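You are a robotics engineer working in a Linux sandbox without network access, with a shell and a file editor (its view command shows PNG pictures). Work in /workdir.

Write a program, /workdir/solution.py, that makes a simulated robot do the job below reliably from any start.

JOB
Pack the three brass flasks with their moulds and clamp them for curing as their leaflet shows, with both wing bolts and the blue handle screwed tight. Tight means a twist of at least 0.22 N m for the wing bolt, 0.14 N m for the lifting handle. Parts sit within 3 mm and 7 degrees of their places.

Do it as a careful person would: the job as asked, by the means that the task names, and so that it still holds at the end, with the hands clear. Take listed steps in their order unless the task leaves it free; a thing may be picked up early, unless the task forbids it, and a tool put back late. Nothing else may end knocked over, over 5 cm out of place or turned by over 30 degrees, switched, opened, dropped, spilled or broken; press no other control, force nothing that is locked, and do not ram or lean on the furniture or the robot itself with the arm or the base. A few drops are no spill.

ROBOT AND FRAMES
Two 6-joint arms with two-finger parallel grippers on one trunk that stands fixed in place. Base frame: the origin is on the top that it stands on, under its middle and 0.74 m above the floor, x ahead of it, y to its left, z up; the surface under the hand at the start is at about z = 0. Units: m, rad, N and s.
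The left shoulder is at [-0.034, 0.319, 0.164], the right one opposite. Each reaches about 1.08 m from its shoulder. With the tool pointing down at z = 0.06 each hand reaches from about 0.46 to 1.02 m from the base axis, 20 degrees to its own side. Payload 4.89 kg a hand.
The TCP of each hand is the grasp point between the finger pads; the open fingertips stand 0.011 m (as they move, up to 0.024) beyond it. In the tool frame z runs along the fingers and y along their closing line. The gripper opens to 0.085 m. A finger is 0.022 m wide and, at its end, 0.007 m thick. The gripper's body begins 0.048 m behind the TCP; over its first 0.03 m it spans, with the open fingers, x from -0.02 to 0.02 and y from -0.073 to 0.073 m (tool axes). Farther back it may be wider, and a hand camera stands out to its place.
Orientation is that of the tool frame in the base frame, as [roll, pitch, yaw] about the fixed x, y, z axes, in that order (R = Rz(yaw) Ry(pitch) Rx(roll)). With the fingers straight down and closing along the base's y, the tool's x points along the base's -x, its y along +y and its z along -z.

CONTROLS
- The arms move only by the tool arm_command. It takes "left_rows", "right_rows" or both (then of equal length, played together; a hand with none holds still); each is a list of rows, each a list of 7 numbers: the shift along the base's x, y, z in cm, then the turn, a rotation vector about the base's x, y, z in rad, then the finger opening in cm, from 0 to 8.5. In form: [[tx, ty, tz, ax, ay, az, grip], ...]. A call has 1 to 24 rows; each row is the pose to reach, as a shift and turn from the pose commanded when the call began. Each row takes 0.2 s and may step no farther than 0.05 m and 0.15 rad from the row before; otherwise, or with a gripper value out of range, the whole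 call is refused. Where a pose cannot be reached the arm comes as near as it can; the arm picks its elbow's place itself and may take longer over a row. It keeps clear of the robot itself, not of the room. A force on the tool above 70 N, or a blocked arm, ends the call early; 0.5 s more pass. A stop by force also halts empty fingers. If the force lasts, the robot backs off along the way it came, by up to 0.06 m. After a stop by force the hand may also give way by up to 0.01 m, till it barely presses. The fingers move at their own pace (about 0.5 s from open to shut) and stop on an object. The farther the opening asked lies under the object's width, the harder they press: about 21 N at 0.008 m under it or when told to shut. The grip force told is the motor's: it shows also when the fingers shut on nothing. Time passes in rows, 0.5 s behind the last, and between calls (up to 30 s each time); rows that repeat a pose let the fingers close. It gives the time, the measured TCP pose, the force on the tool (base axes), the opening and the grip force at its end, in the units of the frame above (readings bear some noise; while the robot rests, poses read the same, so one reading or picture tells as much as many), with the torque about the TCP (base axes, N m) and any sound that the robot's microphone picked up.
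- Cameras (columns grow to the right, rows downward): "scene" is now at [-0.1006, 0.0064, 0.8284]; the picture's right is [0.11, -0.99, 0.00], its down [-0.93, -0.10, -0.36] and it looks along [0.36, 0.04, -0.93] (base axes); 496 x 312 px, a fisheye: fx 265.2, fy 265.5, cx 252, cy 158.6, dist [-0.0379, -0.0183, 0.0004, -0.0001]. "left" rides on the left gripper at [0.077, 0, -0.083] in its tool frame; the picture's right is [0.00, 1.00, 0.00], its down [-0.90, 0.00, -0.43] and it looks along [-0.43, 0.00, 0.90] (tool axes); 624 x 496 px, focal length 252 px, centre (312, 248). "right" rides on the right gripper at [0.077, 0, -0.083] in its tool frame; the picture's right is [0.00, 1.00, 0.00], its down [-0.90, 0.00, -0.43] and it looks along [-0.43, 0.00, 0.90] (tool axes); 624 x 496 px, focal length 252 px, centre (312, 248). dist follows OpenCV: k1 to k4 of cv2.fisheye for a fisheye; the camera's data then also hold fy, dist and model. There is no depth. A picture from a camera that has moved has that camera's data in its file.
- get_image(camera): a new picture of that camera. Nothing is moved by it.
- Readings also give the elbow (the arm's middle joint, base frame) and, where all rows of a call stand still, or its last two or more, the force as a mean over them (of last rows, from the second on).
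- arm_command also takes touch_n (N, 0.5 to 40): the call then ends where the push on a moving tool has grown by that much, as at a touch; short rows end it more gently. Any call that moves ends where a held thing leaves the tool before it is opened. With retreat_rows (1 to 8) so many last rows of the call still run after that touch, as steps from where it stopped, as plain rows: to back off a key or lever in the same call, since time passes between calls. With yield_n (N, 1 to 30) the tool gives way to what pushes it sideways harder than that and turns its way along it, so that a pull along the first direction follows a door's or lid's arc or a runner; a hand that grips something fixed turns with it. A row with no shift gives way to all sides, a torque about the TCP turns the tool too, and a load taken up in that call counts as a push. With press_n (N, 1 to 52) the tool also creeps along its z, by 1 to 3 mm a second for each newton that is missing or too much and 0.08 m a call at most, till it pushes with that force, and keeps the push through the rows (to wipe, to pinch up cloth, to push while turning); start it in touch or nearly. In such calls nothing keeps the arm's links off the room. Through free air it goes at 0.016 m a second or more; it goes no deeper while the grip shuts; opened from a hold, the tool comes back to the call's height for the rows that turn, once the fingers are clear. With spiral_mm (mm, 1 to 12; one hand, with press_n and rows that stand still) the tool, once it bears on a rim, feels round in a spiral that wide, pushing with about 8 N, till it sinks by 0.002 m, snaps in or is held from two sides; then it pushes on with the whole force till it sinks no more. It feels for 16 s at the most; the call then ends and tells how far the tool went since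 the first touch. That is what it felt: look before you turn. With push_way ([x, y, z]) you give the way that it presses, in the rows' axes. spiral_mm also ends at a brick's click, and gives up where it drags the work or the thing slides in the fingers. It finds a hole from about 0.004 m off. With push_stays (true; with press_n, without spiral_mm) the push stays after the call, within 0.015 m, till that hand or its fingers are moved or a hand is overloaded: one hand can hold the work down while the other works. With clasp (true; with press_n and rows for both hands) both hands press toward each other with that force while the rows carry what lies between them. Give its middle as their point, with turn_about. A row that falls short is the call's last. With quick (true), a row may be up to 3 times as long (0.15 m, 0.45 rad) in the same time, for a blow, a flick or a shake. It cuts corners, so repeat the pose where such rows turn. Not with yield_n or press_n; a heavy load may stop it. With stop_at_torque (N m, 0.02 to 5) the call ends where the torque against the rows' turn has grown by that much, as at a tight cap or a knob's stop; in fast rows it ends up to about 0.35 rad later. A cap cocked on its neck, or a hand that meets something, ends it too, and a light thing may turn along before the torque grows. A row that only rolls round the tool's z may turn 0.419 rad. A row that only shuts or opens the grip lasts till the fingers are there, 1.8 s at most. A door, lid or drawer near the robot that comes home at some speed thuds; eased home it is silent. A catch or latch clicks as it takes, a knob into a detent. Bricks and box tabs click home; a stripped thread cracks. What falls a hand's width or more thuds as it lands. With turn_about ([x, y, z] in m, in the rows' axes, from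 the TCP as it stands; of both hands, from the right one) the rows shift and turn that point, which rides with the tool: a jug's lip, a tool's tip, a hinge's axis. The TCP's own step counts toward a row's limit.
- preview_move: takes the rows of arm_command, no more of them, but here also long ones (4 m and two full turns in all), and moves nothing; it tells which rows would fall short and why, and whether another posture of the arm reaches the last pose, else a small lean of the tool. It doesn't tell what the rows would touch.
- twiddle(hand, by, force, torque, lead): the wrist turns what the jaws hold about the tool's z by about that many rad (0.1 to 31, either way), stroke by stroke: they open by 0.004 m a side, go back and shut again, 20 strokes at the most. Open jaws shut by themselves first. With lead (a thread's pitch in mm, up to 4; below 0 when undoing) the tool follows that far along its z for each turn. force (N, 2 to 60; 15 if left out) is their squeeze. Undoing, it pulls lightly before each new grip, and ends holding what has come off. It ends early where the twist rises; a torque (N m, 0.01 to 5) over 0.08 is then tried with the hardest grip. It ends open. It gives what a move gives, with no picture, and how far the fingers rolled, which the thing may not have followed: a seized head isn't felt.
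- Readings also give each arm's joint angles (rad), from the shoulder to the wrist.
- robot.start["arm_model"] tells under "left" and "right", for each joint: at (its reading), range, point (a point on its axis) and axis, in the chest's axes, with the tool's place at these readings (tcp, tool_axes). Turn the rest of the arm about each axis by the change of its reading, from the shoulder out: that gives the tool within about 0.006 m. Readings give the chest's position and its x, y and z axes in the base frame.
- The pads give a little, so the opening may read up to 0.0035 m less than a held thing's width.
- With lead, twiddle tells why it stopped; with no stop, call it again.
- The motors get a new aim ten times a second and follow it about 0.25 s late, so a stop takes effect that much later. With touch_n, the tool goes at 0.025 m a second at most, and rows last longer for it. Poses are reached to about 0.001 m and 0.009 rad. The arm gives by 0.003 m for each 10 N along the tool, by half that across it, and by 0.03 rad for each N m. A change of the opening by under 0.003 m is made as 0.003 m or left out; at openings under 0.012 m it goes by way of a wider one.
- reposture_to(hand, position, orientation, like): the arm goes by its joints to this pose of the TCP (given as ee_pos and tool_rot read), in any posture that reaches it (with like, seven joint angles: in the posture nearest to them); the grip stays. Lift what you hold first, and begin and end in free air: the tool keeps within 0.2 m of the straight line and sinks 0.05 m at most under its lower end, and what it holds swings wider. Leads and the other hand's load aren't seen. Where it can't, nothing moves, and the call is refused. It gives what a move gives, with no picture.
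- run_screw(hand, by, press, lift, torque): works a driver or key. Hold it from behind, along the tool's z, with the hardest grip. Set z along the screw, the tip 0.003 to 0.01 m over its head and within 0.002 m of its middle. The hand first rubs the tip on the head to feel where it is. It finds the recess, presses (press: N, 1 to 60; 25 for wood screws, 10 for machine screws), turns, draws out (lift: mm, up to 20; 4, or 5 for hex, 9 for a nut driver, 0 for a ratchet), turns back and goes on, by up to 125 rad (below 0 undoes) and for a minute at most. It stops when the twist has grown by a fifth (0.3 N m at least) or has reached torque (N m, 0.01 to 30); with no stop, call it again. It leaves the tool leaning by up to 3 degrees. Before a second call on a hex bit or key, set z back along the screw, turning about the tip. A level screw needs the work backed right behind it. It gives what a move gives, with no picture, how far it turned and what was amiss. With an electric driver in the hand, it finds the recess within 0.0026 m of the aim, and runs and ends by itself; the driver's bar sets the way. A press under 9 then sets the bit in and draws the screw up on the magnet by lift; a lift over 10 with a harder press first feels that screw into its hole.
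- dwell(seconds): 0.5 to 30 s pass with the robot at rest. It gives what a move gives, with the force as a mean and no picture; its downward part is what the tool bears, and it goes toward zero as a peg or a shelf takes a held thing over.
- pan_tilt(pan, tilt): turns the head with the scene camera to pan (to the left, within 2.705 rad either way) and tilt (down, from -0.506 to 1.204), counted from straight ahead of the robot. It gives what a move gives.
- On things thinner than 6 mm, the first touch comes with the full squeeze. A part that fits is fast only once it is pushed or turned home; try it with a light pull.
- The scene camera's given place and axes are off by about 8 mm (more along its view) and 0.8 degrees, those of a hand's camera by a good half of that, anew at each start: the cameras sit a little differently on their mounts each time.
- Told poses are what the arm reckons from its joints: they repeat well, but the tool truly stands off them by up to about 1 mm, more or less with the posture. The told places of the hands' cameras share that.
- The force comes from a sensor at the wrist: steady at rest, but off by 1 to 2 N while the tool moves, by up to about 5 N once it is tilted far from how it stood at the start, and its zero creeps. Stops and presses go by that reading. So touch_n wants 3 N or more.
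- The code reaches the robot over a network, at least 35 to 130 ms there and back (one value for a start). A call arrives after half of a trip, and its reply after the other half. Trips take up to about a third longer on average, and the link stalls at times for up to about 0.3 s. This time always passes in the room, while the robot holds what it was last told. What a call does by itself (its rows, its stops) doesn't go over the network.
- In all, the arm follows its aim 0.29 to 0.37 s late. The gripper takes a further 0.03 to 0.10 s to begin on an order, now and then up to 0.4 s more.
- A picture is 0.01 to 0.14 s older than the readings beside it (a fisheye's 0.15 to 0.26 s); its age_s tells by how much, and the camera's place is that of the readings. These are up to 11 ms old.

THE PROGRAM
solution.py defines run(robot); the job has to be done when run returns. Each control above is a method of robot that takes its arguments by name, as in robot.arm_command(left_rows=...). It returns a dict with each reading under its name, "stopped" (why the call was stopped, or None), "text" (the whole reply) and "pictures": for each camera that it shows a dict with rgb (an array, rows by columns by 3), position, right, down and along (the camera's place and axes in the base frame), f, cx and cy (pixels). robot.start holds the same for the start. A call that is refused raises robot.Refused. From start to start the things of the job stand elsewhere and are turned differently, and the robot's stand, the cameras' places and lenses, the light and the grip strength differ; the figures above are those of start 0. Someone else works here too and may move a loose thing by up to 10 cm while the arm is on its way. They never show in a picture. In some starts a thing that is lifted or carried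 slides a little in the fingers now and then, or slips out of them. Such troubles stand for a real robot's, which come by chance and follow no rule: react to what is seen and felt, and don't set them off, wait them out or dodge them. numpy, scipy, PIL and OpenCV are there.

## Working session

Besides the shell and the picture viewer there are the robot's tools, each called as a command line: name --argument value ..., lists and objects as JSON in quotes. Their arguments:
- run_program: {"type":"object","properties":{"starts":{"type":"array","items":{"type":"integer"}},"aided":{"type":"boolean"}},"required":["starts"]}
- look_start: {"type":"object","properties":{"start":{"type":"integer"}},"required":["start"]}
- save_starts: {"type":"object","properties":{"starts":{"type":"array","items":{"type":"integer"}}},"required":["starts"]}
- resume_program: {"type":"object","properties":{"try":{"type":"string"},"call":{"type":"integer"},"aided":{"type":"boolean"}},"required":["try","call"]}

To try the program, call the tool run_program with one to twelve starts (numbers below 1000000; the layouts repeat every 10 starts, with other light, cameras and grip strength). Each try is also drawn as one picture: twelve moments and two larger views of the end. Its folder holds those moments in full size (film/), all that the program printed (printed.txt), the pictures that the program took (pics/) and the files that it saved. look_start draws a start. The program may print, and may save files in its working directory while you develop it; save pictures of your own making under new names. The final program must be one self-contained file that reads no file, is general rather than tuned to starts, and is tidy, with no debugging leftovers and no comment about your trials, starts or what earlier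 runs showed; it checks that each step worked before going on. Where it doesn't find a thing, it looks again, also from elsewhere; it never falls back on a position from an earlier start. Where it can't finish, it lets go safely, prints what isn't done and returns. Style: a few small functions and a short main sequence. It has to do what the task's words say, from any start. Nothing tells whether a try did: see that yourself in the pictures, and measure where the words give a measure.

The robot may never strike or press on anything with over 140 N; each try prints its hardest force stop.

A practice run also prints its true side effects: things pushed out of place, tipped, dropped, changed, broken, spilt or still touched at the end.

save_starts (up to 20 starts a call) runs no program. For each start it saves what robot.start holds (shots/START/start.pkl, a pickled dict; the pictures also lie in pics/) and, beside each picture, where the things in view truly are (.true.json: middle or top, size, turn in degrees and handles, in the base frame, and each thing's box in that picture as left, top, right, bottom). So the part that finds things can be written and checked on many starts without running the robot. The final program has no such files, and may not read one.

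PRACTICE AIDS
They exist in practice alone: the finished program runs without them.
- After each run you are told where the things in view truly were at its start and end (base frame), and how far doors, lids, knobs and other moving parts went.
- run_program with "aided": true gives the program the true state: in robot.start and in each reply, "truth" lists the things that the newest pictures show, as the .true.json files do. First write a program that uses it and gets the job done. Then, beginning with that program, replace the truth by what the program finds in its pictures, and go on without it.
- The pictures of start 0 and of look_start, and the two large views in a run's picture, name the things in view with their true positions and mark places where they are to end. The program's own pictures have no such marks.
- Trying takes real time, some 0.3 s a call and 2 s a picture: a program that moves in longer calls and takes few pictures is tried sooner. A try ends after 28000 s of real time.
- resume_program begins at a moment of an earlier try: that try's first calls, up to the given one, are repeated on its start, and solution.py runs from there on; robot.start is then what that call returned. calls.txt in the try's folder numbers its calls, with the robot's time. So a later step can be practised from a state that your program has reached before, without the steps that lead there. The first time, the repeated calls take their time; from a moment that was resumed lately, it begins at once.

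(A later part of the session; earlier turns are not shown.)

run_program --starts '[5,8,10,11,12,13,14,15,16,17,18,19]' --aided true

```text
start 5: the program ran to its end; ended at 819 s after 479 calls; force stops 0; side effects: fk bolt1 is still touched; picture: runs/026_start5/film.png
truly, at the start (base frame, m): flask clamp base middle [0.265, -0.161, 0.031], turned -86.0 degrees; lower flask half middle [0.207, -0.016, 0.015], turned -77.0 degrees; bridge mould middle [0.313, 0.092, 0.013], turned -88.0 degrees; upper flask half middle [0.23, -0.306, 0.009], turned -92.0 degrees; flask lid middle [0.136, -0.303, 0.006], turned -98.0 degrees; lower flask half middle [0.32, -0.007, 0.015], turned -90.0 degrees; bridge mould middle [0.388, 0.135, 0.013], turned -91.0 degrees; upper flask half middle [0.319, -0.31, 0.009], turned -104.0 degrees; flask lid middle [0.295, -0.427, 0.006], turned -57.0 degrees; lower flask half middle [0.393, 0.005, 0.015], turned -99.0 degrees; bridge mould middle [0.127, -0.008, 0.013], turned -118.0 degrees; upper flask half middle [0.466, -0.072, 0.009], turned -86.0 degrees; flask lid middle [0.457, -0.212, 0.006], turned -98.0 degrees; pressure plate middle [0.361, -0.15, 0.01], turned -74.0 degrees; clamp spring middle [0.472, 0.028, 0.013], turned -88.0 degrees; clamp spring middle [0.467, 0.128, 0.013], turned -101.0 degrees
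truly, at the end (base frame, m): flask clamp base middle [0.265, -0.161, 0.031], turned -86.0 degrees; lower flask half middle [0.265, -0.162, 0.07], turned -87.0 degrees; upper flask half middle [0.265, -0.162, 0.082], turned -86.0 degrees; flask lid middle [0.265, -0.161, 0.051], turned -86.0 degrees; lower flask half middle [0.265, -0.162, 0.113], turned -87.0 degrees; upper flask half middle [0.265, -0.162, 0.039], turned -87.0 degrees; flask lid middle [0.265, -0.163, 0.094], turned -86.0 degrees; lower flask half middle [0.266, -0.161, 0.027], turned -87.0 degrees; upper flask half middle [0.265, -0.162, 0.125], turned -87.0 degrees; flask lid middle [0.265, -0.161, 0.137], turned -87.0 degrees; pressure plate middle [0.265, -0.16, 0.152], turned -87.0 degrees; clamp spring middle [0.268, -0.219, 0.17], turned -79.0 degrees; wing bolt middle [0.261, -0.1, 0.135], turned 4.0 degrees; wing bolt middle [0.267, -0.22, 0.15], turned 3.0 degrees; lifting handle middle [0.265, -0.159, 0.178], turned -47.0 degrees; bolt rack middle [0.45, -0.359, 0.017], turned -56.0 degrees
Looking again: the lid has shifted in the fingers.
Looking again: the lid has shifted in the fingers.
Looking again: the left arm fell short.
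Looking again: the left arm finds no free way.
Looking again: the left arm finds no free way.
Looking again: the left arm finds no free way.
Looking again: the left arm finds no free way.
Looking again: the left arm finds no free way.
Stopped: too many mishaps in one step. Not in place: wing bolt. In place but not tight: wing bolt.

start 8: the program ran to its end; ended at 1096 s after 667 calls; force stops 0; side effects: none; picture: runs/026_start8/film.png
truly, at the start (base frame, m): flask clamp base middle [0.312, -0.159, 0.031], turned -91.0 degrees; lower flask half middle [0.142, -0.046, 0.015], turned -100.0 degrees; bridge mould middle [0.419, 0.046, 0.013], turned -84.0 degrees; upper flask half middle [0.191, -0.273, 0.009], turned -60.0 degrees; flask lid middle [0.266, -0.429, 0.006], turned -92.0 degrees; lower flask half middle [0.22, -0.022, 0.015], turned -99.0 degrees; bridge mould middle [0.41, 0.134, 0.013], turned -77.0 degrees; upper flask half middle [0.325, -0.297, 0.009], turned -86.0 degrees; flask lid middle [0.405, -0.405, 0.006], turned -98.0 degrees; lower flask half middle [0.396, -0.05, 0.015], turned -89.0 degrees; bridge mould middle [0.22, 0.085, 0.013], turned -68.0 degrees; upper flask half middle [0.472, -0.063, 0.009], turned -87.0 degrees; flask lid middle [0.48, -0.214, 0.006], turned -82.0 degrees; pressure plate middle [0.4, -0.188, 0.01], turned -96.0 degrees; clamp spring middle [0.501, 0.013, 0.013], turned -79.0 degrees; clamp spring middle [0.488, 0.099, 0.013], turned -100.0 degrees
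truly, at the end (base frame, m): flask clamp base middle [0.312, -0.159, 0.031], turned -91.0 degrees; lower flask half middle [0.312, -0.159, 0.026], turned -92.0 degrees; upper flask half middle [0.312, -0.159, 0.039], turned -92.0 degrees; flask lid middle [0.312, -0.159, 0.051], turned -91.0 degrees; lower flask half middle [0.312, -0.16, 0.069], turned -92.0 degrees; upper flask half middle [0.312, -0.16, 0.082], turned -92.0 degrees; flask lid middle [0.313, -0.161, 0.137], turned -92.0 degrees; lower flask half middle [0.313, -0.16, 0.112], turned -92.0 degrees; upper flask half middle [0.313, -0.16, 0.125], turned -91.0 degrees; flask lid middle [0.313, -0.16, 0.094], turned -91.0 degrees; pressure plate middle [0.312, -0.16, 0.151], turned -91.0 degrees; clamp spring middle [0.311, -0.22, 0.168], turned -84.0 degrees; clamp spring middle [0.313, -0.1, 0.168], turned -101.0 degrees; wing bolt middle [0.313, -0.099, 0.128], turned -60.0 degrees; wing bolt middle [0.311, -0.219, 0.128], turned -63.0 degrees; lifting handle middle [0.312, -0.16, 0.177], turned -93.0 degrees
Looking again: the lower half is not where it should be.
Looking again: the lid had to be slid out of a cramped place.
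Done.

start 10: the program ran to its end; ended at 1065 s after 641 calls; force stops 0; side effects: none; picture: runs/026_start10/film.png
truly, at the start (base frame, m): flask clamp base middle [0.289, -0.143, 0.031], turned -95.0 degrees; lower flask half middle [0.129, -0.122, 0.015], turned -56.0 degrees; bridge mould middle [0.326, 0.129, 0.013], turned -81.0 degrees; upper flask half middle [0.178, -0.299, 0.009], turned -56.0 degrees; flask lid middle [0.228, -0.459, 0.006], turned -81.0 degrees; lower flask half middle [0.349, 0.005, 0.015], turned -83.0 degrees; bridge mould middle [0.407, 0.123, 0.013], turned -104.0 degrees; upper flask half middle [0.281, -0.317, 0.009], turned -99.0 degrees; flask lid middle [0.355, -0.468, 0.006], turned -68.0 degrees; lower flask half middle [0.419, -0.003, 0.015], turned -90.0 degrees; bridge mould middle [0.163, 0.111, 0.013], turned -114.0 degrees; upper flask half middle [0.495, -0.095, 0.009], turned -83.0 degrees; flask lid middle [0.457, -0.214, 0.006], turned -79.0 degrees; pressure plate middle [0.376, -0.156, 0.01], turned -96.0 degrees; clamp spring middle [0.478, 0.027, 0.013], turned -68.0 degrees; clamp spring middle [0.479, 0.126, 0.013], turned -75.0 degrees
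truly, at the end (base frame, m): flask clamp base middle [0.289, -0.142, 0.031], turned -95.0 degrees; lower flask half middle [0.289, -0.143, 0.069], turned -95.0 degrees; upper flask half middle [0.289, -0.143, 0.039], turned -95.0 degrees; flask lid middle [0.289, -0.144, 0.051], turned -95.0 degrees; lower flask half middle [0.289, -0.144, 0.112], turned -95.0 degrees; upper flask half middle [0.289, -0.144, 0.125], turned -95.0 degrees; flask lid middle [0.289, -0.144, 0.094], turned -95.0 degrees; lower flask half middle [0.289, -0.143, 0.026], turned -95.0 degrees; upper flask half middle [0.289, -0.143, 0.082], turned -95.0 degrees; flask lid middle [0.289, -0.144, 0.137], turned -95.0 degrees; pressure plate middle [0.289, -0.142, 0.151], turned -95.0 degrees; clamp spring middle [0.294, -0.082, 0.168], turned -74.0 degrees; clamp spring middle [0.283, -0.202, 0.168], turned -74.0 degrees; wing bolt middle [0.294, -0.083, 0.128], turned -82.0 degrees; wing bolt middle [0.284, -0.202, 0.128], turned -87.0 degrees; lifting handle middle [0.289, -0.142, 0.177], turned -101.0 degrees
Looking again: the upper half is not where it should be.
Done.

start 11: the program ran to its end; ended at 942 s after 611 calls; force stops 0; side effects: none; picture: runs/026_start11/film.png
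truly, at the start (base frame, m): flask clamp base middle [0.268, -0.152, 0.031], turned -92.0 degrees; lower flask half middle [0.18, -0.043, 0.015], turned -93.0 degrees; bridge mould middle [0.329, 0.103, 0.013], turned -98.0 degrees; upper flask half middle [0.142, -0.266, 0.009], turned -108.0 degrees; flask lid middle [0.242, -0.438, 0.006], turned -111.0 degrees; lower flask half middle [0.266, -0.003, 0.015], turned -78.0 degrees; bridge mould middle [0.403, 0.129, 0.013], turned -107.0 degrees; upper flask half middle [0.347, -0.329, 0.009], turned -98.0 degrees; flask lid middle [0.367, -0.461, 0.006], turned -75.0 degrees; lower flask half middle [0.394, 0.005, 0.015], turned -86.0 degrees; bridge mould middle [0.164, 0.087, 0.013], turned -69.0 degrees; upper flask half middle [0.462, -0.081, 0.009], turned -89.0 degrees; flask lid middle [0.465, -0.217, 0.006], turned -77.0 degrees; pressure plate middle [0.364, -0.148, 0.01], turned -97.0 degrees; clamp spring middle [0.473, 0.013, 0.013], turned -81.0 degrees; clamp spring middle [0.494, 0.081, 0.013], turned -112.0 degrees
truly, at the end (base frame, m): flask clamp base middle [0.267, -0.152, 0.031], turned -91.0 degrees; lower flask half middle [0.268, -0.153, 0.112], turned -92.0 degrees; upper flask half middle [0.267, -0.153, 0.039], turned -92.0 degrees; flask lid middle [0.268, -0.153, 0.051], turned -92.0 degrees; lower flask half middle [0.268, -0.153, 0.069], turned -92.0 degrees; upper flask half middle [0.268, -0.153, 0.082], turned -92.0 degrees; flask lid middle [0.269, -0.154, 0.094], turned -91.0 degrees; lower flask half middle [0.267, -0.153, 0.026], turned -92.0 degrees; upper flask half middle [0.268, -0.154, 0.125], turned -92.0 degrees; flask lid middle [0.268, -0.153, 0.137],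 turned -91.0 degrees; pressure plate middle [0.267, -0.151, 0.151], turned -91.0 degrees; clamp spring middle [0.268, -0.091, 0.167], turned -87.0 degrees; clamp spring middle [0.267, -0.188, 0.166], turned 175.0 degrees; wing bolt middle [0.269, -0.092, 0.127], turned -130.0 degrees; wing bolt middle [0.266, -0.212, 0.128], turned -1.0 degrees; lifting handle middle [0.267, -0.151, 0.178], turned -86.0 degrees
Done.

start 12: the program ran to its end; ended at 605 s after 347 calls; force stops 0; side effects: none; picture: runs/026_start12/film.png
truly, at the start (base frame, m): flask clamp base middle [0.254, -0.151, 0.031], turned -108.0 degrees; lower flask half middle [0.24, 0.003, 0.015], turned -110.0 degrees; bridge mould middle [0.344, 0.12, 0.013], turned -96.0 degrees; upper flask half middle [0.251, -0.294, 0.009], turned -88.0 degrees; flask lid middle [0.141, -0.298, 0.006], turned -113.0 degrees; lower flask half middle [0.343, 0.007, 0.015], turned -92.0 degrees; bridge mould middle [0.408, 0.122, 0.013], turned -74.0 degrees; upper flask half middle [0.331, -0.321, 0.009], turned -102.0 degrees; flask lid middle [0.227, -0.454, 0.006], turned -119.0 degrees; lower flask half middle [0.408, -0.005, 0.015], turned -89.0 degrees; bridge mould middle [0.147, 0.037, 0.013], turned -100.0 degrees; upper flask half middle [0.477, -0.086, 0.009], turned -91.0 degrees; flask lid middle [0.472, -0.234, 0.006], turned -92.0 degrees; pressure plate middle [0.41, -0.198, 0.01], turned -89.0 degrees; clamp spring middle [0.413, -0.088, 0.013], turned -83.0 degrees; clamp spring middle [0.483, 0.072, 0.013], turned -71.0 degrees
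truly, at the end (base frame, m): flask clamp base middle [0.254, -0.151, 0.031], turned -108.0 degrees; lower flask half middle [0.254, -0.151, 0.112], turned -108.0 degrees; upper flask half middle [0.254, -0.151, 0.039], turned -108.0 degrees; flask lid middle [0.255, -0.151, 0.094], turned -108.0 degrees; lower flask half middle [0.254, -0.151, 0.026], turned -108.0 degrees; upper flask half middle [0.255, -0.151, 0.125], turned -108.0 degrees; flask lid middle [0.254, -0.152, 0.051], turned -108.0 degrees; lower flask half middle [0.254, -0.151, 0.069], turned -108.0 degrees; upper flask half middle [0.255, -0.151, 0.082], turned -108.0 degrees; flask lid middle [0.255, -0.151, 0.137], turned -107.0 degrees; pressure plate middle [0.254, -0.151, 0.151], turned -107.0 degrees; clamp spring middle [0.236, -0.208, 0.168], turned -76.0 degrees; clamp spring middle [0.315, -0.073, 0.01], turned -92.0 degrees; wing bolt middle [0.469, -0.351, 0.081], turned -11.0 degrees; wing bolt middle [0.449, -0.453, 0.081], turned -11.0 degrees; lifting handle middle [0.461, -0.402, 0.056], turned -101.0 degrees
Looking again: the spring is not where it should be.
Looking again: the fingers met something beside the spring.
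Looking again: the spring is not where it should be.
Looking again: the spring is not between the fingers.
Looking again: the spring is not where it should be.
Looking again: the spring is not where it should be.
Stopped: too many mishaps in one step. Not in place: handle, spring, wing bolt, wing bolt. In place but not tight: nothing.

start 13: the program ran to its end; ended at 1264 s after 682 calls; force stops 0; side effects: none; picture: runs/026_start13/film.png
truly, at the start (base frame, m): flask clamp base middle [0.286, -0.16, 0.031], turned -92.0 degrees; lower flask half middle [0.192, -0.033, 0.015], turned -111.0 degrees; bridge mould middle [0.341, 0.121, 0.013], turned -77.0 degrees; upper flask half middle [0.129, -0.171, 0.009], turned -87.0 degrees; flask lid middle [0.229, -0.435, 0.006], turned -83.0 degrees; lower flask half middle [0.276, -0.011, 0.015], turned -83.0 degrees; bridge mould middle [0.409, 0.107, 0.013], turned -101.0 degrees; upper flask half middle [0.367, -0.319, 0.009], turned -57.0 degrees; flask lid middle [0.33, -0.446, 0.006], turned -75.0 degrees; lower flask half middle [0.389, 0.003, 0.015], turned -93.0 degrees; bridge mould middle [0.237, 0.145, 0.013], turned -74.0 degrees; upper flask half middle [0.487, -0.098, 0.009], turned -90.0 degrees; flask lid middle [0.486, -0.222, 0.006], turned -91.0 degrees; pressure plate middle [0.409, -0.17, 0.01], turned -87.0 degrees; clamp spring middle [0.454, -0.014, 0.013], turned -90.0 degrees; clamp spring middle [0.453, 0.031, 0.013], turned -82.0 degrees
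truly, at the end (base frame, m): flask clamp base middle [0.286, -0.16, 0.031], turned -92.0 degrees; lower flask half middle [0.286, -0.16, 0.069], turned -93.0 degrees; upper flask half middle [0.287, -0.161, 0.082], turned -93.0 degrees; flask lid middle [0.287, -0.161, 0.137], turned -93.0 degrees; lower flask half middle [0.287, -0.16, 0.026], turned -92.0 degrees; upper flask half middle [0.287, -0.161, 0.039], turned -92.0 degrees; lower flask half middle [0.287, -0.161, 0.112], turned -93.0 degrees; upper flask half middle [0.287, -0.162, 0.125], turned -93.0 degrees; flask lid middle [0.287, -0.161, 0.094], turned -93.0 degrees; pressure plate middle [0.286, -0.161, 0.151], turned -96.0 degrees; clamp spring middle [0.292, -0.102, 0.168], turned -95.0 degrees; clamp spring middle [0.282, -0.216, 0.171], turned -83.0 degrees; wing bolt middle [0.292, -0.101, 0.135], turned -47.0 degrees; wing bolt middle [0.456, -0.425, 0.081], turned -14.0 degrees; lifting handle middle [0.286, -0.161, 0.177], turned -106.0 degrees; bolt rack middle [0.469, -0.374, 0.017], turned -104.0 degrees
Looking again: the lid had to be slid out of a cramped place.
Looking again: the wing bolt lies askew.
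Looking again: the wing bolt is not to be found.
Looking again: the wing bolt is not to be found.
Looking again: the wing bolt is not to be found.
Looking again: the wing bolt is not to be found.
Looking again: the wing bolt is not to be found.
Stopped: too many mishaps in one step. Not in place: wing bolt, wing bolt. In place but not tight: nothing.

start 14: the program ran to its end; ended at 659 s after 381 calls; force stops 0; side effects: none; picture: runs/026_start14/film.png
truly, at the start (base frame, m): flask clamp base middle [0.258, -0.157, 0.031], turned -91.0 degrees; lower flask half middle [0.161, -0.101, 0.015], turned -90.0 degrees; bridge mould middle [0.439, 0.028, 0.013], turned -80.0 degrees; upper flask half middle [0.185, -0.312, 0.009], turned -84.0 degrees; flask lid middle [0.261, -0.456, 0.006], turned -97.0 degrees; lower flask half middle [0.253, 0.006, 0.015], turned -88.0 degrees; bridge mould middle [0.409, 0.109, 0.013], turned -89.0 degrees; upper flask half middle [0.334, -0.312, 0.009], turned -91.0 degrees; flask lid middle [0.345, -0.451, 0.006], turned -92.0 degrees; lower flask half middle [0.365, 0.004, 0.015], turned -99.0 degrees; bridge mould middle [0.168, 0.08, 0.013], turned -96.0 degrees; upper flask half middle [0.46, -0.119, 0.009], turned -88.0 degrees; flask lid middle [0.483, -0.229, 0.006], turned -90.0 degrees; pressure plate middle [0.384, -0.153, 0.01], turned -96.0 degrees; clamp spring middle [0.446, -0.035, 0.013], turned -92.0 degrees; clamp spring middle [0.462, 0.133, 0.013], turned -78.0 degrees
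truly, at the end (base frame, m): flask clamp base middle [0.258, -0.157, 0.031], turned -91.0 degrees; lower flask half middle [0.258, -0.158, 0.112], turned -91.0 degrees; upper flask half middle [0.258, -0.157, 0.039], turned -91.0 degrees; lower flask half middle [0.258, -0.157, 0.026], turned -91.0 degrees; upper flask half middle [0.258, -0.158, 0.125], turned -91.0 degrees; flask lid middle [0.258, -0.158, 0.094], turned -91.0 degrees; lower flask half middle [0.258, -0.157, 0.069], turned -92.0 degrees; upper flask half middle [0.258, -0.158, 0.082], turned -92.0 degrees; flask lid middle [0.258, -0.157, 0.137], turned -91.0 degrees; pressure plate middle [0.258, -0.158, 0.151], turned -91.0 degrees; clamp spring middle [0.172, 0.175, 0.01], turned -157.0 degrees; clamp spring middle [0.256, -0.217, 0.168], turned -79.0 degrees; wing bolt middle [0.413, -0.37, 0.081], turned 38.0 degrees; wing bolt middle [0.477, -0.451, 0.081], turned 38.0 degrees; lifting handle middle [0.445, -0.409, 0.056], turned -52.0 degrees; upper mounting plate middle [0.245, 0.225, 0.005], turned -90.0 degrees
Looking again: the lower half is not between the fingers.
Looking again: the spring is not where it should be.
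Looking again: the spring is not where it should be.
Looking again: the spring is not where it should be.
Looking again: the spring is not where it should be.
Looking again: the spring is not where it should be.
Looking again: the spring is not where it should be.
Stopped: too many mishaps in one step. Not in place: handle, spring, wing bolt, wing bolt. In place but not tight: nothing.

start 15: the program ran to its end; ended at 1435 s after 882 calls; force stops 0; side effects: none; picture: runs/026_start15/film.png
truly, at the start (base frame, m): flask clamp base middle [0.265, -0.161, 0.031], turned -86.0 degrees; lower flask half middle [0.207, -0.016, 0.015], turned -77.0 degrees; bridge mould middle [0.313, 0.092, 0.013], turned -88.0 degrees; upper flask half middle [0.23, -0.306, 0.009], turned -92.0 degrees; flask lid middle [0.136, -0.303, 0.006], turned -98.0 degrees; lower flask half middle [0.32, -0.007, 0.015], turned -90.0 degrees; bridge mould middle [0.388, 0.135, 0.013], turned -91.0 degrees; upper flask half middle [0.319, -0.31, 0.009], turned -104.0 degrees; flask lid middle [0.295, -0.427, 0.006], turned -57.0 degrees; lower flask half middle [0.393, 0.005, 0.015], turned -99.0 degrees; bridge mould middle [0.127, -0.008, 0.013], turned -118.0 degrees; upper flask half middle [0.466, -0.072, 0.009], turned -86.0 degrees; flask lid middle [0.457, -0.212, 0.006], turned -98.0 degrees; pressure plate middle [0.361, -0.15, 0.01], turned -74.0 degrees; clamp spring middle [0.472, 0.028, 0.013], turned -88.0 degrees; clamp spring middle [0.467, 0.128, 0.013], turned -101.0 degrees
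truly, at the end (base frame, m): flask clamp base middle [0.265, -0.161, 0.031], turned -86.0 degrees; lower flask half middle [0.265, -0.16, 0.114], turned -88.0 degrees; upper flask half middle [0.264, -0.163, 0.084], turned -87.0 degrees; flask lid middle [0.265, -0.166, 0.053], turned -87.0 degrees; lower flask half middle [0.264, -0.164, 0.071], turned -87.0 degrees; upper flask half middle [0.265, -0.162, 0.039], turned -86.0 degrees; flask lid middle [0.265, -0.16, 0.139], turned -88.0 degrees; lower flask half middle [0.265, -0.161, 0.026], turned -87.0 degrees; upper flask half middle [0.265, -0.16, 0.127], turned -88.0 degrees; flask lid middle [0.264, -0.162, 0.096], turned -87.0 degrees; pressure plate middle [0.264, -0.16, 0.153], turned -86.0 degrees; clamp spring middle [0.26, -0.1, 0.167], turned -94.0 degrees; clamp spring middle [0.251, 0.119, 0.013], turned -142.0 degrees; wing bolt middle [0.261, -0.101, 0.127], turned 146.0 degrees; wing bolt middle [0.268, -0.221, 0.128], turned 4.0 degrees; lifting handle middle [0.264, -0.159, 0.179], turned -50.0 degrees
Looking again: the lid has shifted in the fingers.
Looking again: the lid has shifted in the fingers.
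Looking again: the lid has shifted in the fingers.
Looking again: the lower half does not go into its place.
Looking again: the wing bolt is not between the fingers.
Done.

start 16: the program ran to its end; ended at 798 s after 430 calls; force stops 0; side effects: none; picture: runs/026_start16/film.png
truly, at the start (base frame, m): flask clamp base middle [0.286, -0.361, 0.031], turned -80.0 degrees; lower flask half middle [0.18, -0.294, 0.015], turned -97.0 degrees; bridge mould middle [0.325, -0.092, 0.013], turned -106.0 degrees; upper flask half middle [0.192, -0.491, 0.009], turned -86.0 degrees; flask lid middle [0.18, -0.648, 0.006], turned -74.0 degrees; lower flask half middle [0.281, -0.205, 0.015], turned -104.0 degrees; bridge mould middle [0.442, -0.088, 0.013], turned -96.0 degrees; upper flask half middle [0.277, -0.511, 0.009], turned -84.0 degrees; flask lid middle [0.308, -0.626, 0.006], turned -101.0 degrees; lower flask half middle [0.384, -0.199, 0.015], turned -88.0 degrees; bridge mould middle [0.15, -0.17, 0.013], turned -109.0 degrees; upper flask half middle [0.473, -0.291, 0.009], turned -90.0 degrees; flask lid middle [0.488, -0.413, 0.006], turned -84.0 degrees; pressure plate middle [0.399, -0.361, 0.01], turned -87.0 degrees; clamp spring middle [0.476, -0.209, 0.013], turned -98.0 degrees; clamp spring middle [0.467, -0.163, 0.013], turned -82.0 degrees
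truly, at the end (base frame, m): flask clamp base middle [0.286, -0.361, 0.031], turned -80.0 degrees; lower flask half middle [0.287, -0.362, 0.069], turned -80.0 degrees; upper flask half middle [0.286, -0.361, 0.125], turned -80.0 degrees; flask lid middle [0.286, -0.361, 0.051], turned -80.0 degrees; lower flask half middle [0.287, -0.362, 0.026], turned -80.0 degrees; upper flask half middle [0.287, -0.362, 0.039], turned -80.0 degrees; flask lid middle [0.287, -0.362, 0.094], turned -80.0 degrees; lower flask half middle [0.286, -0.362, 0.112], turned -80.0 degrees; upper flask half middle [0.287, -0.362, 0.082], turned -80.0 degrees; flask lid middle [0.286, -0.361, 0.137], turned -80.0 degrees; pressure plate middle [0.286, -0.361, 0.151], turned -79.0 degrees; clamp spring middle [0.469, -0.21, 0.013], turned -97.0 degrees; clamp spring middle [0.451, -0.159, 0.013], turned -92.0 degrees; wing bolt middle [0.467, -0.508, 0.081], turned -22.0 degrees; wing bolt middle [0.428, -0.604, 0.081], turned -22.0 degrees; lifting handle middle [0.449, -0.556, 0.056], turned -112.0 degrees
Looking again: the upper half had to be slid out of a cramped place.
Looking again: the left arm fell short.
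Looking again: the left arm fell short.
Looking again: the left arm fell short.
Looking again: the left arm fell short.
Looking again: the left arm fell short.
Looking again: the left arm fell short.
Stopped: too many mishaps in one step. Not in place: handle, spring, spring, wing bolt, wing bolt. In place but not tight: nothing.

start 17: the program ran to its end; ended at 1145 s after 560 calls; force stops 0; side effects: none; picture: runs/026_start17/film.png
truly, at the start (base frame, m): flask clamp base middle [0.297, -0.155, 0.031], turned -77.0 degrees; lower flask half middle [0.118, -0.056, 0.015], turned -64.0 degrees; bridge mould middle [0.364, 0.131, 0.013], turned -87.0 degrees; upper flask half middle [0.175, -0.325, 0.009], turned -119.0 degrees; flask lid middle [0.209, -0.465, 0.006], turned -109.0 degrees; lower flask half middle [0.327, 0.001, 0.015], turned -113.0 degrees; bridge mould middle [0.433, 0.114, 0.013], turned -95.0 degrees; upper flask half middle [0.307, -0.313, 0.009], turned -84.0 degrees; flask lid middle [0.317, -0.428, 0.006], turned -108.0 degrees; lower flask half middle [0.415, -0.004, 0.015], turned -88.0 degrees; bridge mould middle [0.206, 0.126, 0.013], turned -73.0 degrees; upper flask half middle [0.475, -0.109, 0.009], turned -89.0 degrees; flask lid middle [0.465, -0.226, 0.006], turned -93.0 degrees; pressure plate middle [0.398, -0.194, 0.01], turned -95.0 degrees; clamp spring middle [0.48, -0.018, 0.013], turned -124.0 degrees; clamp spring middle [0.479, 0.035, 0.013], turned -86.0 degrees
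truly, at the end (base frame, m): flask clamp base middle [0.297, -0.155, 0.031], turned -77.0 degrees; lower flask half middle [0.297, -0.154, 0.026], turned -78.0 degrees; upper flask half middle [0.297, -0.154, 0.039], turned -78.0 degrees; flask lid middle [0.297, -0.155, 0.137], turned -76.0 degrees; lower flask half middle [0.297, -0.155, 0.069], turned -77.0 degrees; upper flask half middle [0.298, -0.155, 0.082], turned -77.0 degrees; flask lid middle [0.297, -0.155, 0.051], turned -77.0 degrees; lower flask half middle [0.297, -0.155, 0.112], turned -77.0 degrees; upper flask half middle [0.297, -0.155, 0.125], turned -77.0 degrees; pressure plate middle [0.298, -0.156, 0.151], turned -77.0 degrees; clamp spring middle [0.306, -0.191, 0.165], turned -167.0 degrees; clamp spring middle [0.473, 0.036, 0.013], turned -74.0 degrees; wing bolt middle [0.42, -0.348, 0.081], turned 9.0 degrees; wing bolt middle [0.435, -0.451, 0.081], turned 9.0 degrees; lifting handle middle [0.429, -0.399, 0.056], turned -81.0 degrees; bolt rack middle [0.429, -0.399, 0.017], turned -81.0 degrees
Looking again: the blue mould is not where it should be.
Looking again: the lid had to be slid out of a cramped place.
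Looking again: the spring is not where it should be.
Looking again: the spring is not to be found.
Looking again: the spring is not to be found.
Looking again: the spring does not go into its place.
Looking again: the spring is not to be found.
Looking again: the spring is not to be found.
Stopped: too many mishaps in one step. Not in place: handle, spring, spring, wing bolt, wing bolt. In place but not tight: nothing.

start 18: the program ran to its end; ended at 954 s after 595 calls; force stops 0; side effects: none; picture: runs/026_start18/film.png
truly, at the start (base frame, m): flask clamp base middle [0.312, -0.159, 0.031], turned -91.0 degrees; lower flask half middle [0.142, -0.046, 0.015], turned -100.0 degrees; bridge mould middle [0.419, 0.046, 0.013], turned -84.0 degrees; upper flask half middle [0.191, -0.273, 0.009], turned -60.0 degrees; flask lid middle [0.266, -0.429, 0.006], turned -92.0 degrees; lower flask half middle [0.22, -0.022, 0.015], turned -99.0 degrees; bridge mould middle [0.41, 0.134, 0.013], turned -77.0 degrees; upper flask half middle [0.325, -0.297, 0.009], turned -86.0 degrees; flask lid middle [0.405, -0.405, 0.006], turned -98.0 degrees; lower flask half middle [0.396, -0.05, 0.015], turned -89.0 degrees; bridge mould middle [0.22, 0.085, 0.013], turned -68.0 degrees; upper flask half middle [0.472, -0.063, 0.009], turned -87.0 degrees; flask lid middle [0.48, -0.214, 0.006], turned -82.0 degrees; pressure plate middle [0.4, -0.188, 0.01], turned -96.0 degrees; clamp spring middle [0.501, 0.013, 0.013], turned -79.0 degrees; clamp spring middle [0.488, 0.099, 0.013], turned -100.0 degrees
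truly, at the end (base frame, m): flask clamp base middle [0.312, -0.159, 0.031], turned -91.0 degrees; lower flask half middle [0.312, -0.161, 0.026], turned -91.0 degrees; upper flask half middle [0.312, -0.16, 0.039], turned -91.0 degrees; flask lid middle [0.313, -0.16, 0.137], turned -91.0 degrees; lower flask half middle [0.312, -0.161, 0.069], turned -92.0 degrees; upper flask half middle [0.312, -0.161, 0.082], turned -92.0 degrees; flask lid middle [0.312, -0.16, 0.051], turned -91.0 degrees; lower flask half middle [0.312, -0.161, 0.112], turned -92.0 degrees; upper flask half middle [0.312, -0.161, 0.125], turned -92.0 degrees; flask lid middle [0.313, -0.161, 0.094], turned -91.0 degrees; pressure plate middle [0.312, -0.159, 0.151], turned -91.0 degrees; clamp spring middle [0.313, -0.194, 0.165], turned -3.0 degrees; clamp spring middle [0.307, 0.176, 0.01], turned 176.0 degrees; wing bolt middle [0.313, -0.099, 0.128], turned -1.0 degrees; wing bolt middle [0.311, -0.219, 0.128], turned -1.0 degrees; lifting handle middle [0.312, -0.159, 0.177], turned -90.0 degrees
Done.

start 19: the program ran to its end; ended at 1169 s after 671 calls; force stops 0; side effects: none; picture: runs/026_start19/film.png
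truly, at the start (base frame, m): flask clamp base middle [0.263, -0.154, 0.031], turned -100.0 degrees; lower flask half middle [0.142, -0.019, 0.015], turned -98.0 degrees; bridge mould middle [0.311, 0.116, 0.013], turned -80.0 degrees; upper flask half middle [0.198, -0.314, 0.009], turned -103.0 degrees; flask lid middle [0.216, -0.447, 0.006], turned -114.0 degrees; lower flask half middle [0.278, 0.0, 0.015], turned -77.0 degrees; bridge mould middle [0.42, 0.116, 0.013], turned -102.0 degrees; upper flask half middle [0.309, -0.311, 0.009], turned -91.0 degrees; flask lid middle [0.313, -0.44, 0.006], turned -99.0 degrees; lower flask half middle [0.383, 0.0, 0.015], turned -78.0 degrees; bridge mould middle [0.184, 0.111, 0.013], turned -57.0 degrees; upper flask half middle [0.471, -0.157, 0.009], turned -96.0 degrees; flask lid middle [0.491, -0.278, 0.006], turned -87.0 degrees; pressure plate middle [0.4, -0.143, 0.01], turned -84.0 degrees; clamp spring middle [0.511, -0.065, 0.013], turned -83.0 degrees; clamp spring middle [0.453, -0.031, 0.013], turned -62.0 degrees
truly, at the end (base frame, m): flask clamp base middle [0.263, -0.154, 0.031], turned -100.0 degrees; lower flask half middle [0.264, -0.154, 0.026], turned -100.0 degrees; upper flask half middle [0.264, -0.155, 0.039], turned -100.0 degrees; flask lid middle [0.263, -0.155, 0.051], turned -100.0 degrees; lower flask half middle [0.264, -0.155, 0.069], turned -100.0 degrees; upper flask half middle [0.264, -0.154, 0.082], turned -100.0 degrees; flask lid middle [0.264, -0.155, 0.094], turned -100.0 degrees; lower flask half middle [0.264, -0.157, 0.112], turned -100.0 degrees; upper flask half middle [0.264, -0.157, 0.125], turned -101.0 degrees; flask lid middle [0.265, -0.156, 0.137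], turned -102.0 degrees; pressure plate middle [0.264, -0.155, 0.151], turned -101.0 degrees; clamp spring middle [0.276, -0.096, 0.168], turned -96.0 degrees; clamp spring middle [0.252, -0.214, 0.168], turned -84.0 degrees; wing bolt middle [0.275, -0.096, 0.135], turned -26.0 degrees; wing bolt middle [0.441, -0.484, 0.008], turned -32.0 degrees; lifting handle middle [0.264, -0.155, 0.177], turned -97.0 degrees
Looking again: the spring is not where it should be.
Looking again: the wing bolt does not go into its place.
Looking again: the left arm fell short.
Looking again: the left arm fell short.
Looking again: the wing bolt is not to be found.
Looking again: the wing bolt is not to be found.
Looking again: the wing bolt is not to be found.
Stopped: too many mishaps in one step. Not in place: wing bolt. In place but not tight: wing bolt.
```

```bash
cd /workdir/runs; for s in 11 18 15 12; do echo "#### $s"; sed -n '/== spring/,/== handle p/p' 026_start$s/log.txt | cut -c1-200 | head -48; done
```

```text
#### 11
 219  369.0 == spring pressure plate 14 -60
 221  372.5 refit spring s 0.77 moved [-0.3 -0.4  1.1] err [-0.1  0.1 -0.2] yaw 23.5 tilt 0
 225  379.5 take spring left cost 0.1 tilt -0 aside 0 w 0.0197 g 26.7
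 227  383.2 sight_load spring s 0.43/0.73 slid [-1.9  0.2 -2.2  0.   3.3] (free [-1.9 -2.2  3.3]) err [-0.8 -0.9 -2.3] yaw 23.3 tilt 0
 227  383.2 refit pressure plate 0.3 s 0.81 moved [-0.1  0.  -0. ] 
 229  387.4 set_down left True miss [-0.3  0.4  5.2  0.   0.  -0.1] F [0.1 0.2 1.4]
 232  390.0 refit pressure plate 0.3 s 0.75 moved [0.1 0.7 0.1] 
 232  390.0 refit spring 0.4 s 0.41 moved [ 0.5  2.1 -0. ] err [ -1.5 -21.2   2. ] yaw 1.4 tilt 90
 232  390.0 install spring pressure plate 14 -60 on carrier [ -1.3 -58.6  -0.1] on base [ -1.2 -58.4 180. ]
 232  390.0 == spring pressure plate 14 60
 234  393.4 refit spring s 0.76 moved [-0.3 -0.2  0.9] err [-0.6  0.5 -0.2] yaw -6.0 tilt 0
 238  399.8 take spring left cost 0.0 tilt -0 aside 0 w 0.0208 g 22.1
 241  403.7 sight_load spring s 0.64/0.73 slid [ 0.2  0.  -0.  -0.   0. ] (free [-5.2 -5.9 19.6]) err [-0.1  0.9 -0.1] yaw -5.6 tilt 0
 241  403.7 refit pressure plate 0.3 s 0.59 moved [ 0.1 -0.2  0.1] 
 241  403.7 refit base 0.3 s 0.81 moved [-0.2  0.2 -0.1] err [-0.5  0.5  0.2] yaw 0.3 tilt 0
 243  407.9 set_down left True miss [ 0.5 -0.6  0.3  0.1 -0.1 -0.1] F [0.  0.1 1.2]
 246  410.4 refit pressure plate 0.3 s 0.68 moved [-0.2 -0.2 -0.1] 
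 246  410.4 refit base 0.3 s 0.83 moved [ 0.1 -0.3 -0. ] err [-0.5  0.2  0.2] yaw 0.3 tilt 0
 246  410.4 refit spring 0.4 s 0.62 moved [ 0.4 -1.   2.5] err [-0.2  0.2 -1. ] yaw -3.0 tilt 0
 246  410.4 install spring pressure plate 14 60 on carrier [ 2.1 59.2  2.6] on base [   2.3   59.1 -177.3]
 246  410.4 == handle pressure plate 11.8
#### 18
 223  389.5 == spring pressure plate 14 -60
 225  392.8 refit spring s 0.70 moved [-1.  -0.4 -0.3] err [-1.4  0.4 -0.2] yaw -8.8 tilt 0
 229  399.3 take spring left cost 0.1 tilt -0 aside 0 w 0.0207 g 30.5
 231  402.7 sight_load spring s 0.45/0.75 slid [-3.5 -0.  -2.9  0.   4.7] (free [-3.5 -2.9  4.7]) err [ 0.1 -2.1 -2.8] yaw -9.0 tilt 1
 231  402.7 refit pressure plate 0.3 s 0.66 moved [0.1 0.7 0.1] 
 233  407.0 set_down left True miss [-0.  -0.4  4.3  0.  -0.2  0.1] F [-0.9  0.   0.1]
 236  409.7 refit pressure plate 0.3 s 0.70 moved [0.  0.3 0. ] 
 236  409.7 refit spring 0.4 s 0.49 moved [0.8 2.  0.4] err [ -2.3 -23.    2. ] yaw 1.1 tilt 90
 236  409.7 install spring pressure plate 14 -60 on carrier [  0.5 -58.3   0.3] on base [   1.1  -57.7 -179.2]
 236  409.7 == spring pressure plate 14 60
 238  413.6 refit spring s 0.77 moved [-0.9 -0.3  0.1] err [-1.4  0.1 -0.2] yaw 35.4 tilt 0
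 242  420.1 take spring left cost 0.2 tilt -0 aside 0 w 0.0207 g 31.1
 245  424.5 sight_load spring s 0.70/0.76 slid [-0.7  0.3 -0.  -0.   0. ] (free [-1.7 -0.7  4. ]) err [ 0.1 -0.1 -0.1] yaw 35.9 tilt 0
 245  424.5 refit pressure plate 0.3 s 0.68 moved [ 0.4 -0.3  0.4] 
 245  424.5 refit base 0.3 s 0.72 moved [-0.2  0.3 -0.4] err [-0.6 -0.   0.2] yaw -0.0 tilt 0
 247  428.6 set_down left True miss [ 0.1  0.2  7.  -0.1 -0.1 -0.4] F [-0.4  0.8 -0.2]
 248  429.7    ! left  ['heard: thud'] [-0.9, 0.8, -0.9]
 250  431.2 refit pressure plate 0.3 s 0.77 moved [-0.2  0.1  0. ] 
 250  431.2 refit base 0.3 s 0.73 moved [-0.1 -0.   0.1] err [-0.7 -0.   0.2] yaw 0.1 tilt 0
 250  431.2 refit spring 0.4 s 0.45 moved [ 0.6  0.6 -0.1] 
 250  431.2 install spring pressure plate 14 60 on carrier [ 0.6 60.5 29.8] on base [   1.6   60.6 -149. ]
 250  431.2 == handle pressure plate 11.8
#### 15
 447  757.6 == spring pressure plate 14 -60
 449  761.3 refit spring s 0.79 moved [-0.  -0.2 -0.3] err [ 0.6 -0.5 -0.2] yaw -18.4 tilt 0
 453  768.4 take spring left cost 0.3 tilt -0 aside 0 w 0.0196 g 22.6
 455  772.3 sight_load spring s 0.55/0.80 slid [-4.3 -0.2 -5.9  0.1 -2.6] (free [-4.3 -5.9 -2.6]) err [ 4.5 -2.5 -5.9] yaw -23.2 tilt 0
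 455  772.3 refit pressure plate 0.3 s 0.76 moved [1.  0.7 0.9] 
 455  772.3 refit base 0.3 s 0.77 moved [ 0.2 -0.4 -0.7] err [ 0.3 -0.3  0.2] yaw -0.4 tilt 0
 457  776.5 set_down left True miss [-0.4 -0.3  5.7 -0.2  0.2 -0. ] F [-0.3  0.6  0.8]
 458  777.6    ! left  ['heard: thud'] [-0.2, 0.7, -0.3]
 460  779.1 refit pressure plate 0.3 s 0.80 moved [-0.1  0.   0. ] 
 460  779.1 refit base 0.3 s 0.70 moved [-0.  -0.1  0. ] err [ 0.3 -0.5  0.2] yaw -0.4 tilt 0
 460  779.1 refit spring 0.4 s 0.49 moved [-2.   0.6  0.5] 
 460  779.1 install spring pressure plate 14 -60 on carrier [  3.2 -59.2  60.5] on base [   5.5  -59.1 -118.2]
 460  779.1 == spring pressure plate 14 60
 462  782.5 refit spring s 0.78 moved [-0.7  0.   0.7] err [ 0.1 -0.7 -0.2] yaw -33.9 tilt 0
 466  789.0 take spring left cost 0.1 tilt -0 aside 0 w 0.0203 g 18.5
 469  793.0 sight_load spring s 0.65/0.78 slid [-2.9  0.1 -0.1  0.1  6.7] (free [-2.9 -0.1  6.7]) err [ 1.6 -0.6 -0.4] yaw -33.9 tilt 1
 469  793.0 refit pressure plate 0.3 s 0.59 moved [-0.  -0.8 -0.2] 
 469  793.0 refit base 0.3 s 0.73 moved [ 0.2 -0.   0.2] err [ 0.4 -0.5  0.2] yaw -0.1 tilt 0
 471  797.2 set_down left True miss [ 0.7  0.4  3.2 -0.  -0.3  0.3] F [-0.1  1.1 -0.8]
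 474  799.8 refit pressure plate 0.3 s 0.63 moved [-0.4  0.1 -0.1] 
 474  799.8 refit base 0.3 s 0.81 moved [-0.4 -0.1 -0.1] err [ 0.1 -0.6  0.2] yaw -0.2 tilt 0
 474  799.8 refit spring 0.4 s 0.64 moved [-0.2  1.4 -1.7] err [ 0.3 -0.  -0. ] yaw -24.9 tilt 2
 474  799.8 install spring pressure plate 14 60 on carrier [-5.  61.1 58.4] on base [  -2.8   60.6 -120.6]
 474  799.8 == handle pressure plate 11.8
#### 12
 224  395.3 == spring pressure plate 14 -60
 227  399.4 refit spring s 0.79 moved [-0.1  0.  -0.9] err [ 0.8 -0.1 -0.2] yaw -38.4 tilt 0
 231  406.2 take spring left cost 0.1 tilt -0 aside 0 w 0.0208 g 29.7
 233  408.9 sight_load spring s 0.68/0.80 slid [-2.3  0.3 -0.1  0.  25.6] (free [-2.3 -0.1 25.6]) err [ 1.2  2.8 -2.4] yaw -37.6 tilt 0
 233  408.9 refit pressure plate 0.3 s 0.75 moved [0.3 0.7 0. ] 
 235  413.6 set_down left True miss [ 0.2  0.4  9.5  0.   0.1 -0.1] F [-1.2 -0.8  1.6]
 238  416.3 refit pressure plate 0.3 s 0.83 moved [-0.  -0.3  0. ] 
 238  416.3 refit spring 0.4 s 0.57 moved [ 0.  -0.6  1.5] err [ 0.9 -0.4 -1. ] yaw -30.0 tilt 0
 238  416.3 install spring pressure plate 14 -60 on carrier [-18.  -57.6   1.5] on base [ -17.7  -56.  -178.5]
 238  416.3 == spring pressure plate 14 60
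 240  420.2 refit spring s 0.77 moved [-0.3  0.3 -0.3] err [-0.3  0.  -0.2] yaw 43.5 tilt 0
 244  427.1 take spring left cost 0.2 tilt -0 aside 0 w 0.0208 g 30.6
 246  430.2 sight_load spring s 0.58/0.73 slid [-1.8  0.2 -2.3 -0.   1.6] (free [-1.8 -2.3  1.6]) err [-0.5 -2.3 -2.3] yaw 43.4 tilt 0
 246  430.2 refit pressure plate 0.3 s 0.72 moved [-0.4 -0.1 -0.1] 
 246  430.2 refit base 0.3 s 0.82 moved [0.3 0.9 0.1] err [ 0.9 -0.6  0.2] yaw 0.6 tilt 0
 248  434.5 set_down left True miss [ 1.4 -0.1  4.7  0.1 -0.3 -0.1] F [-0.4  0.4  0.7]
 249  435.6    ! left  ['heard: thud'] [-0.5, 0.3, 0.1]
 251  437.1 refit pressure plate 0.3 s 0.79 moved [-0.1 -0.2 -0. ] 
 251  437.1 refit base 0.3 s 0.82 moved [-0.1 -0.2  0.1] err [ 0.8 -0.8  0.2] yaw 0.7 tilt 0
 251  437.1 refit  spring  0.4 FAILED the spring is not where it should be
 251  437.1 install  spring pressure plate 14 60 FAILED the spring is not where it should be
 265  456.0 recognise 6 views, missing []
 268  467.3 refit spring s 0.51 moved [0.  1.  0.3] err [2.9 2.6 2.8] yaw -10.3 tilt 90
 270  471.3 take  spring  FAILED the fingers met something beside the spring
 270  471.3 install  spring pressure plate 14 60 FAILED the fingers met something beside the spring
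 285  491.6 recognise 6 views, missing []
 288  502.4 refit  spring  FAILED the spring is not where it should be
 288  502.4 take  spring  FAILED the spring is not where it should be
 288  502.4 install  spring pressure plate 14 60 FAILED the spring is not where it should be
 303  522.6 recognise 6 views, missing []
 306  534.0 refit spring s 0.52 moved [ 0.3  0.  -0.3] err [3.  2.7 2.8] yaw -11.1 tilt 90
 309  539.2    play failed: the spring is not between the fingers miss [ 0.5 -0.4  0.1  0.2 -0.1  0.2] F [-0.3  0.5  0.4] at [315.5 -63.3  35.8] q [0.69, 0.34, 2.25, 2.86, 1.25, -0.85] 
 309  539.2 take  spring  FAILED the spring is not between the fingers
 309  539.2 install  spring pressure plate 14 60 FAILED the spring is not between the fingers
 324  560.0 recognise 6 views, missing []
 327  571.3 refit  spring  FAILED the spring is not where it should be
 327  571.3 take  spring  FAILED the spring is not where it should be
 327  571.3 install  spring pressure plate 14 60 FAILED the spring is not where it should be
 342  591.6 recognise 6 views, missing []
 345  602.8 refit  spring  FAILED the spring is not where it should be
 345  602.8 take  spring  FAILED the spring is not where it should be
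 345  602.8 install  spring pressure plate 14 60 FAILED the spring is not where it should be
 347  604.9 end
```

```bash
cd /workdir/dev; cat t31.py | head -30; grep -n "def draw" -A14 t*.py | head -30
```

```text
from rl import *
ims=[]
for run,c,name in (('022_start8',157,'blue mould'),('022_start0',270,'base'),('022_start5',None,'base'),('022_start5',104,'lid')):
    L=looks(run)
    if c is None: c=next(c for c,l in L.items() if l['load'] and l['load'][0]=='pressure plate')
    l=L[c]; v=view_of(l); sc=scene_of(l); h=[held_of(l)] if l['load'] else []
    ts=[sc[i] for i in l['packed']] if name=='base' else [t for t in sc if t.kind.name==name] if not h else h
    print(run,c,[ (t['name'],t['centre'],t['yaw'],t.get('tilt')) for t in l['truth'] if name.split()[-1] in t['name']])
    ims.append(draw(v,ts,sc+h,k=1))
save(ims,cols=2)
t11.py:19:    def draw_out(b,arm,path):
t11.py-20-        t=min(b.things,key=lambda t:norm(t.place[:2]-path[4][:2,3])); w=(path[5]-path[4])[:3,3]; do(b,arm,path); t.pose=shift(*w*(1-.012/norm(w)))@t.pose; out.append('DRAW%s%s yaw%.0f tilt%.0f'%(arm.side[0],w.round(3),heading(path[0])/DEG,np.arccos(-path[0][2,2])/DEG))
t11.py-21-    lib.draw_out=draw_out
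t11.py-22-    def st(arm,kind,angle,torque,free):
t11.py-23-        arm.roll(angle,0); n[0]+=1; return n[0]%2==0
t11.py-24-    lib.stroke=st
t11.py-25-    tk=lib.take
t11.py-26-    def take(b,t,p):
t11.py-27-        sp=Space(b,p.arm,REST[b.other(p.arm).side]); tl=np.arcsin(-p.grip[0,2]); d=(p.grip-grip_on(t.kind,tl))[:3,3]*1000; pin=sp.pinch_at(approach(t.pose@p.spin@p.grip,p.aside),hand_spheres(p.opening))
t11.py-28-        out.append(t.kind.name[:3]+('R' if p.arm.side=='right' else '')+('%+.0f'%(tl/DEG) if abs(tl)>.01 else '')+('x%.0f'%d[0] if abs(d[0])>1 else '')+('s' if p.aside else '')+('^' if d[2]>1 else '')+('n' if p.opening<t.kind.width+.008 else '')+('(%.0f)'%pin if pin>2.5 else ''))
t11.py-29-        return tk(b,t,p)
t11.py-30-    lib.take=take; tg=lib.reach_screw
t11.py-31-    def gs(b,t): a,x=tg(b,t); out.append('turn:'+a.side[0]); return a,x
t11.py-32-    lib.reach_screw=gs
t11.py-33-out=[]
```

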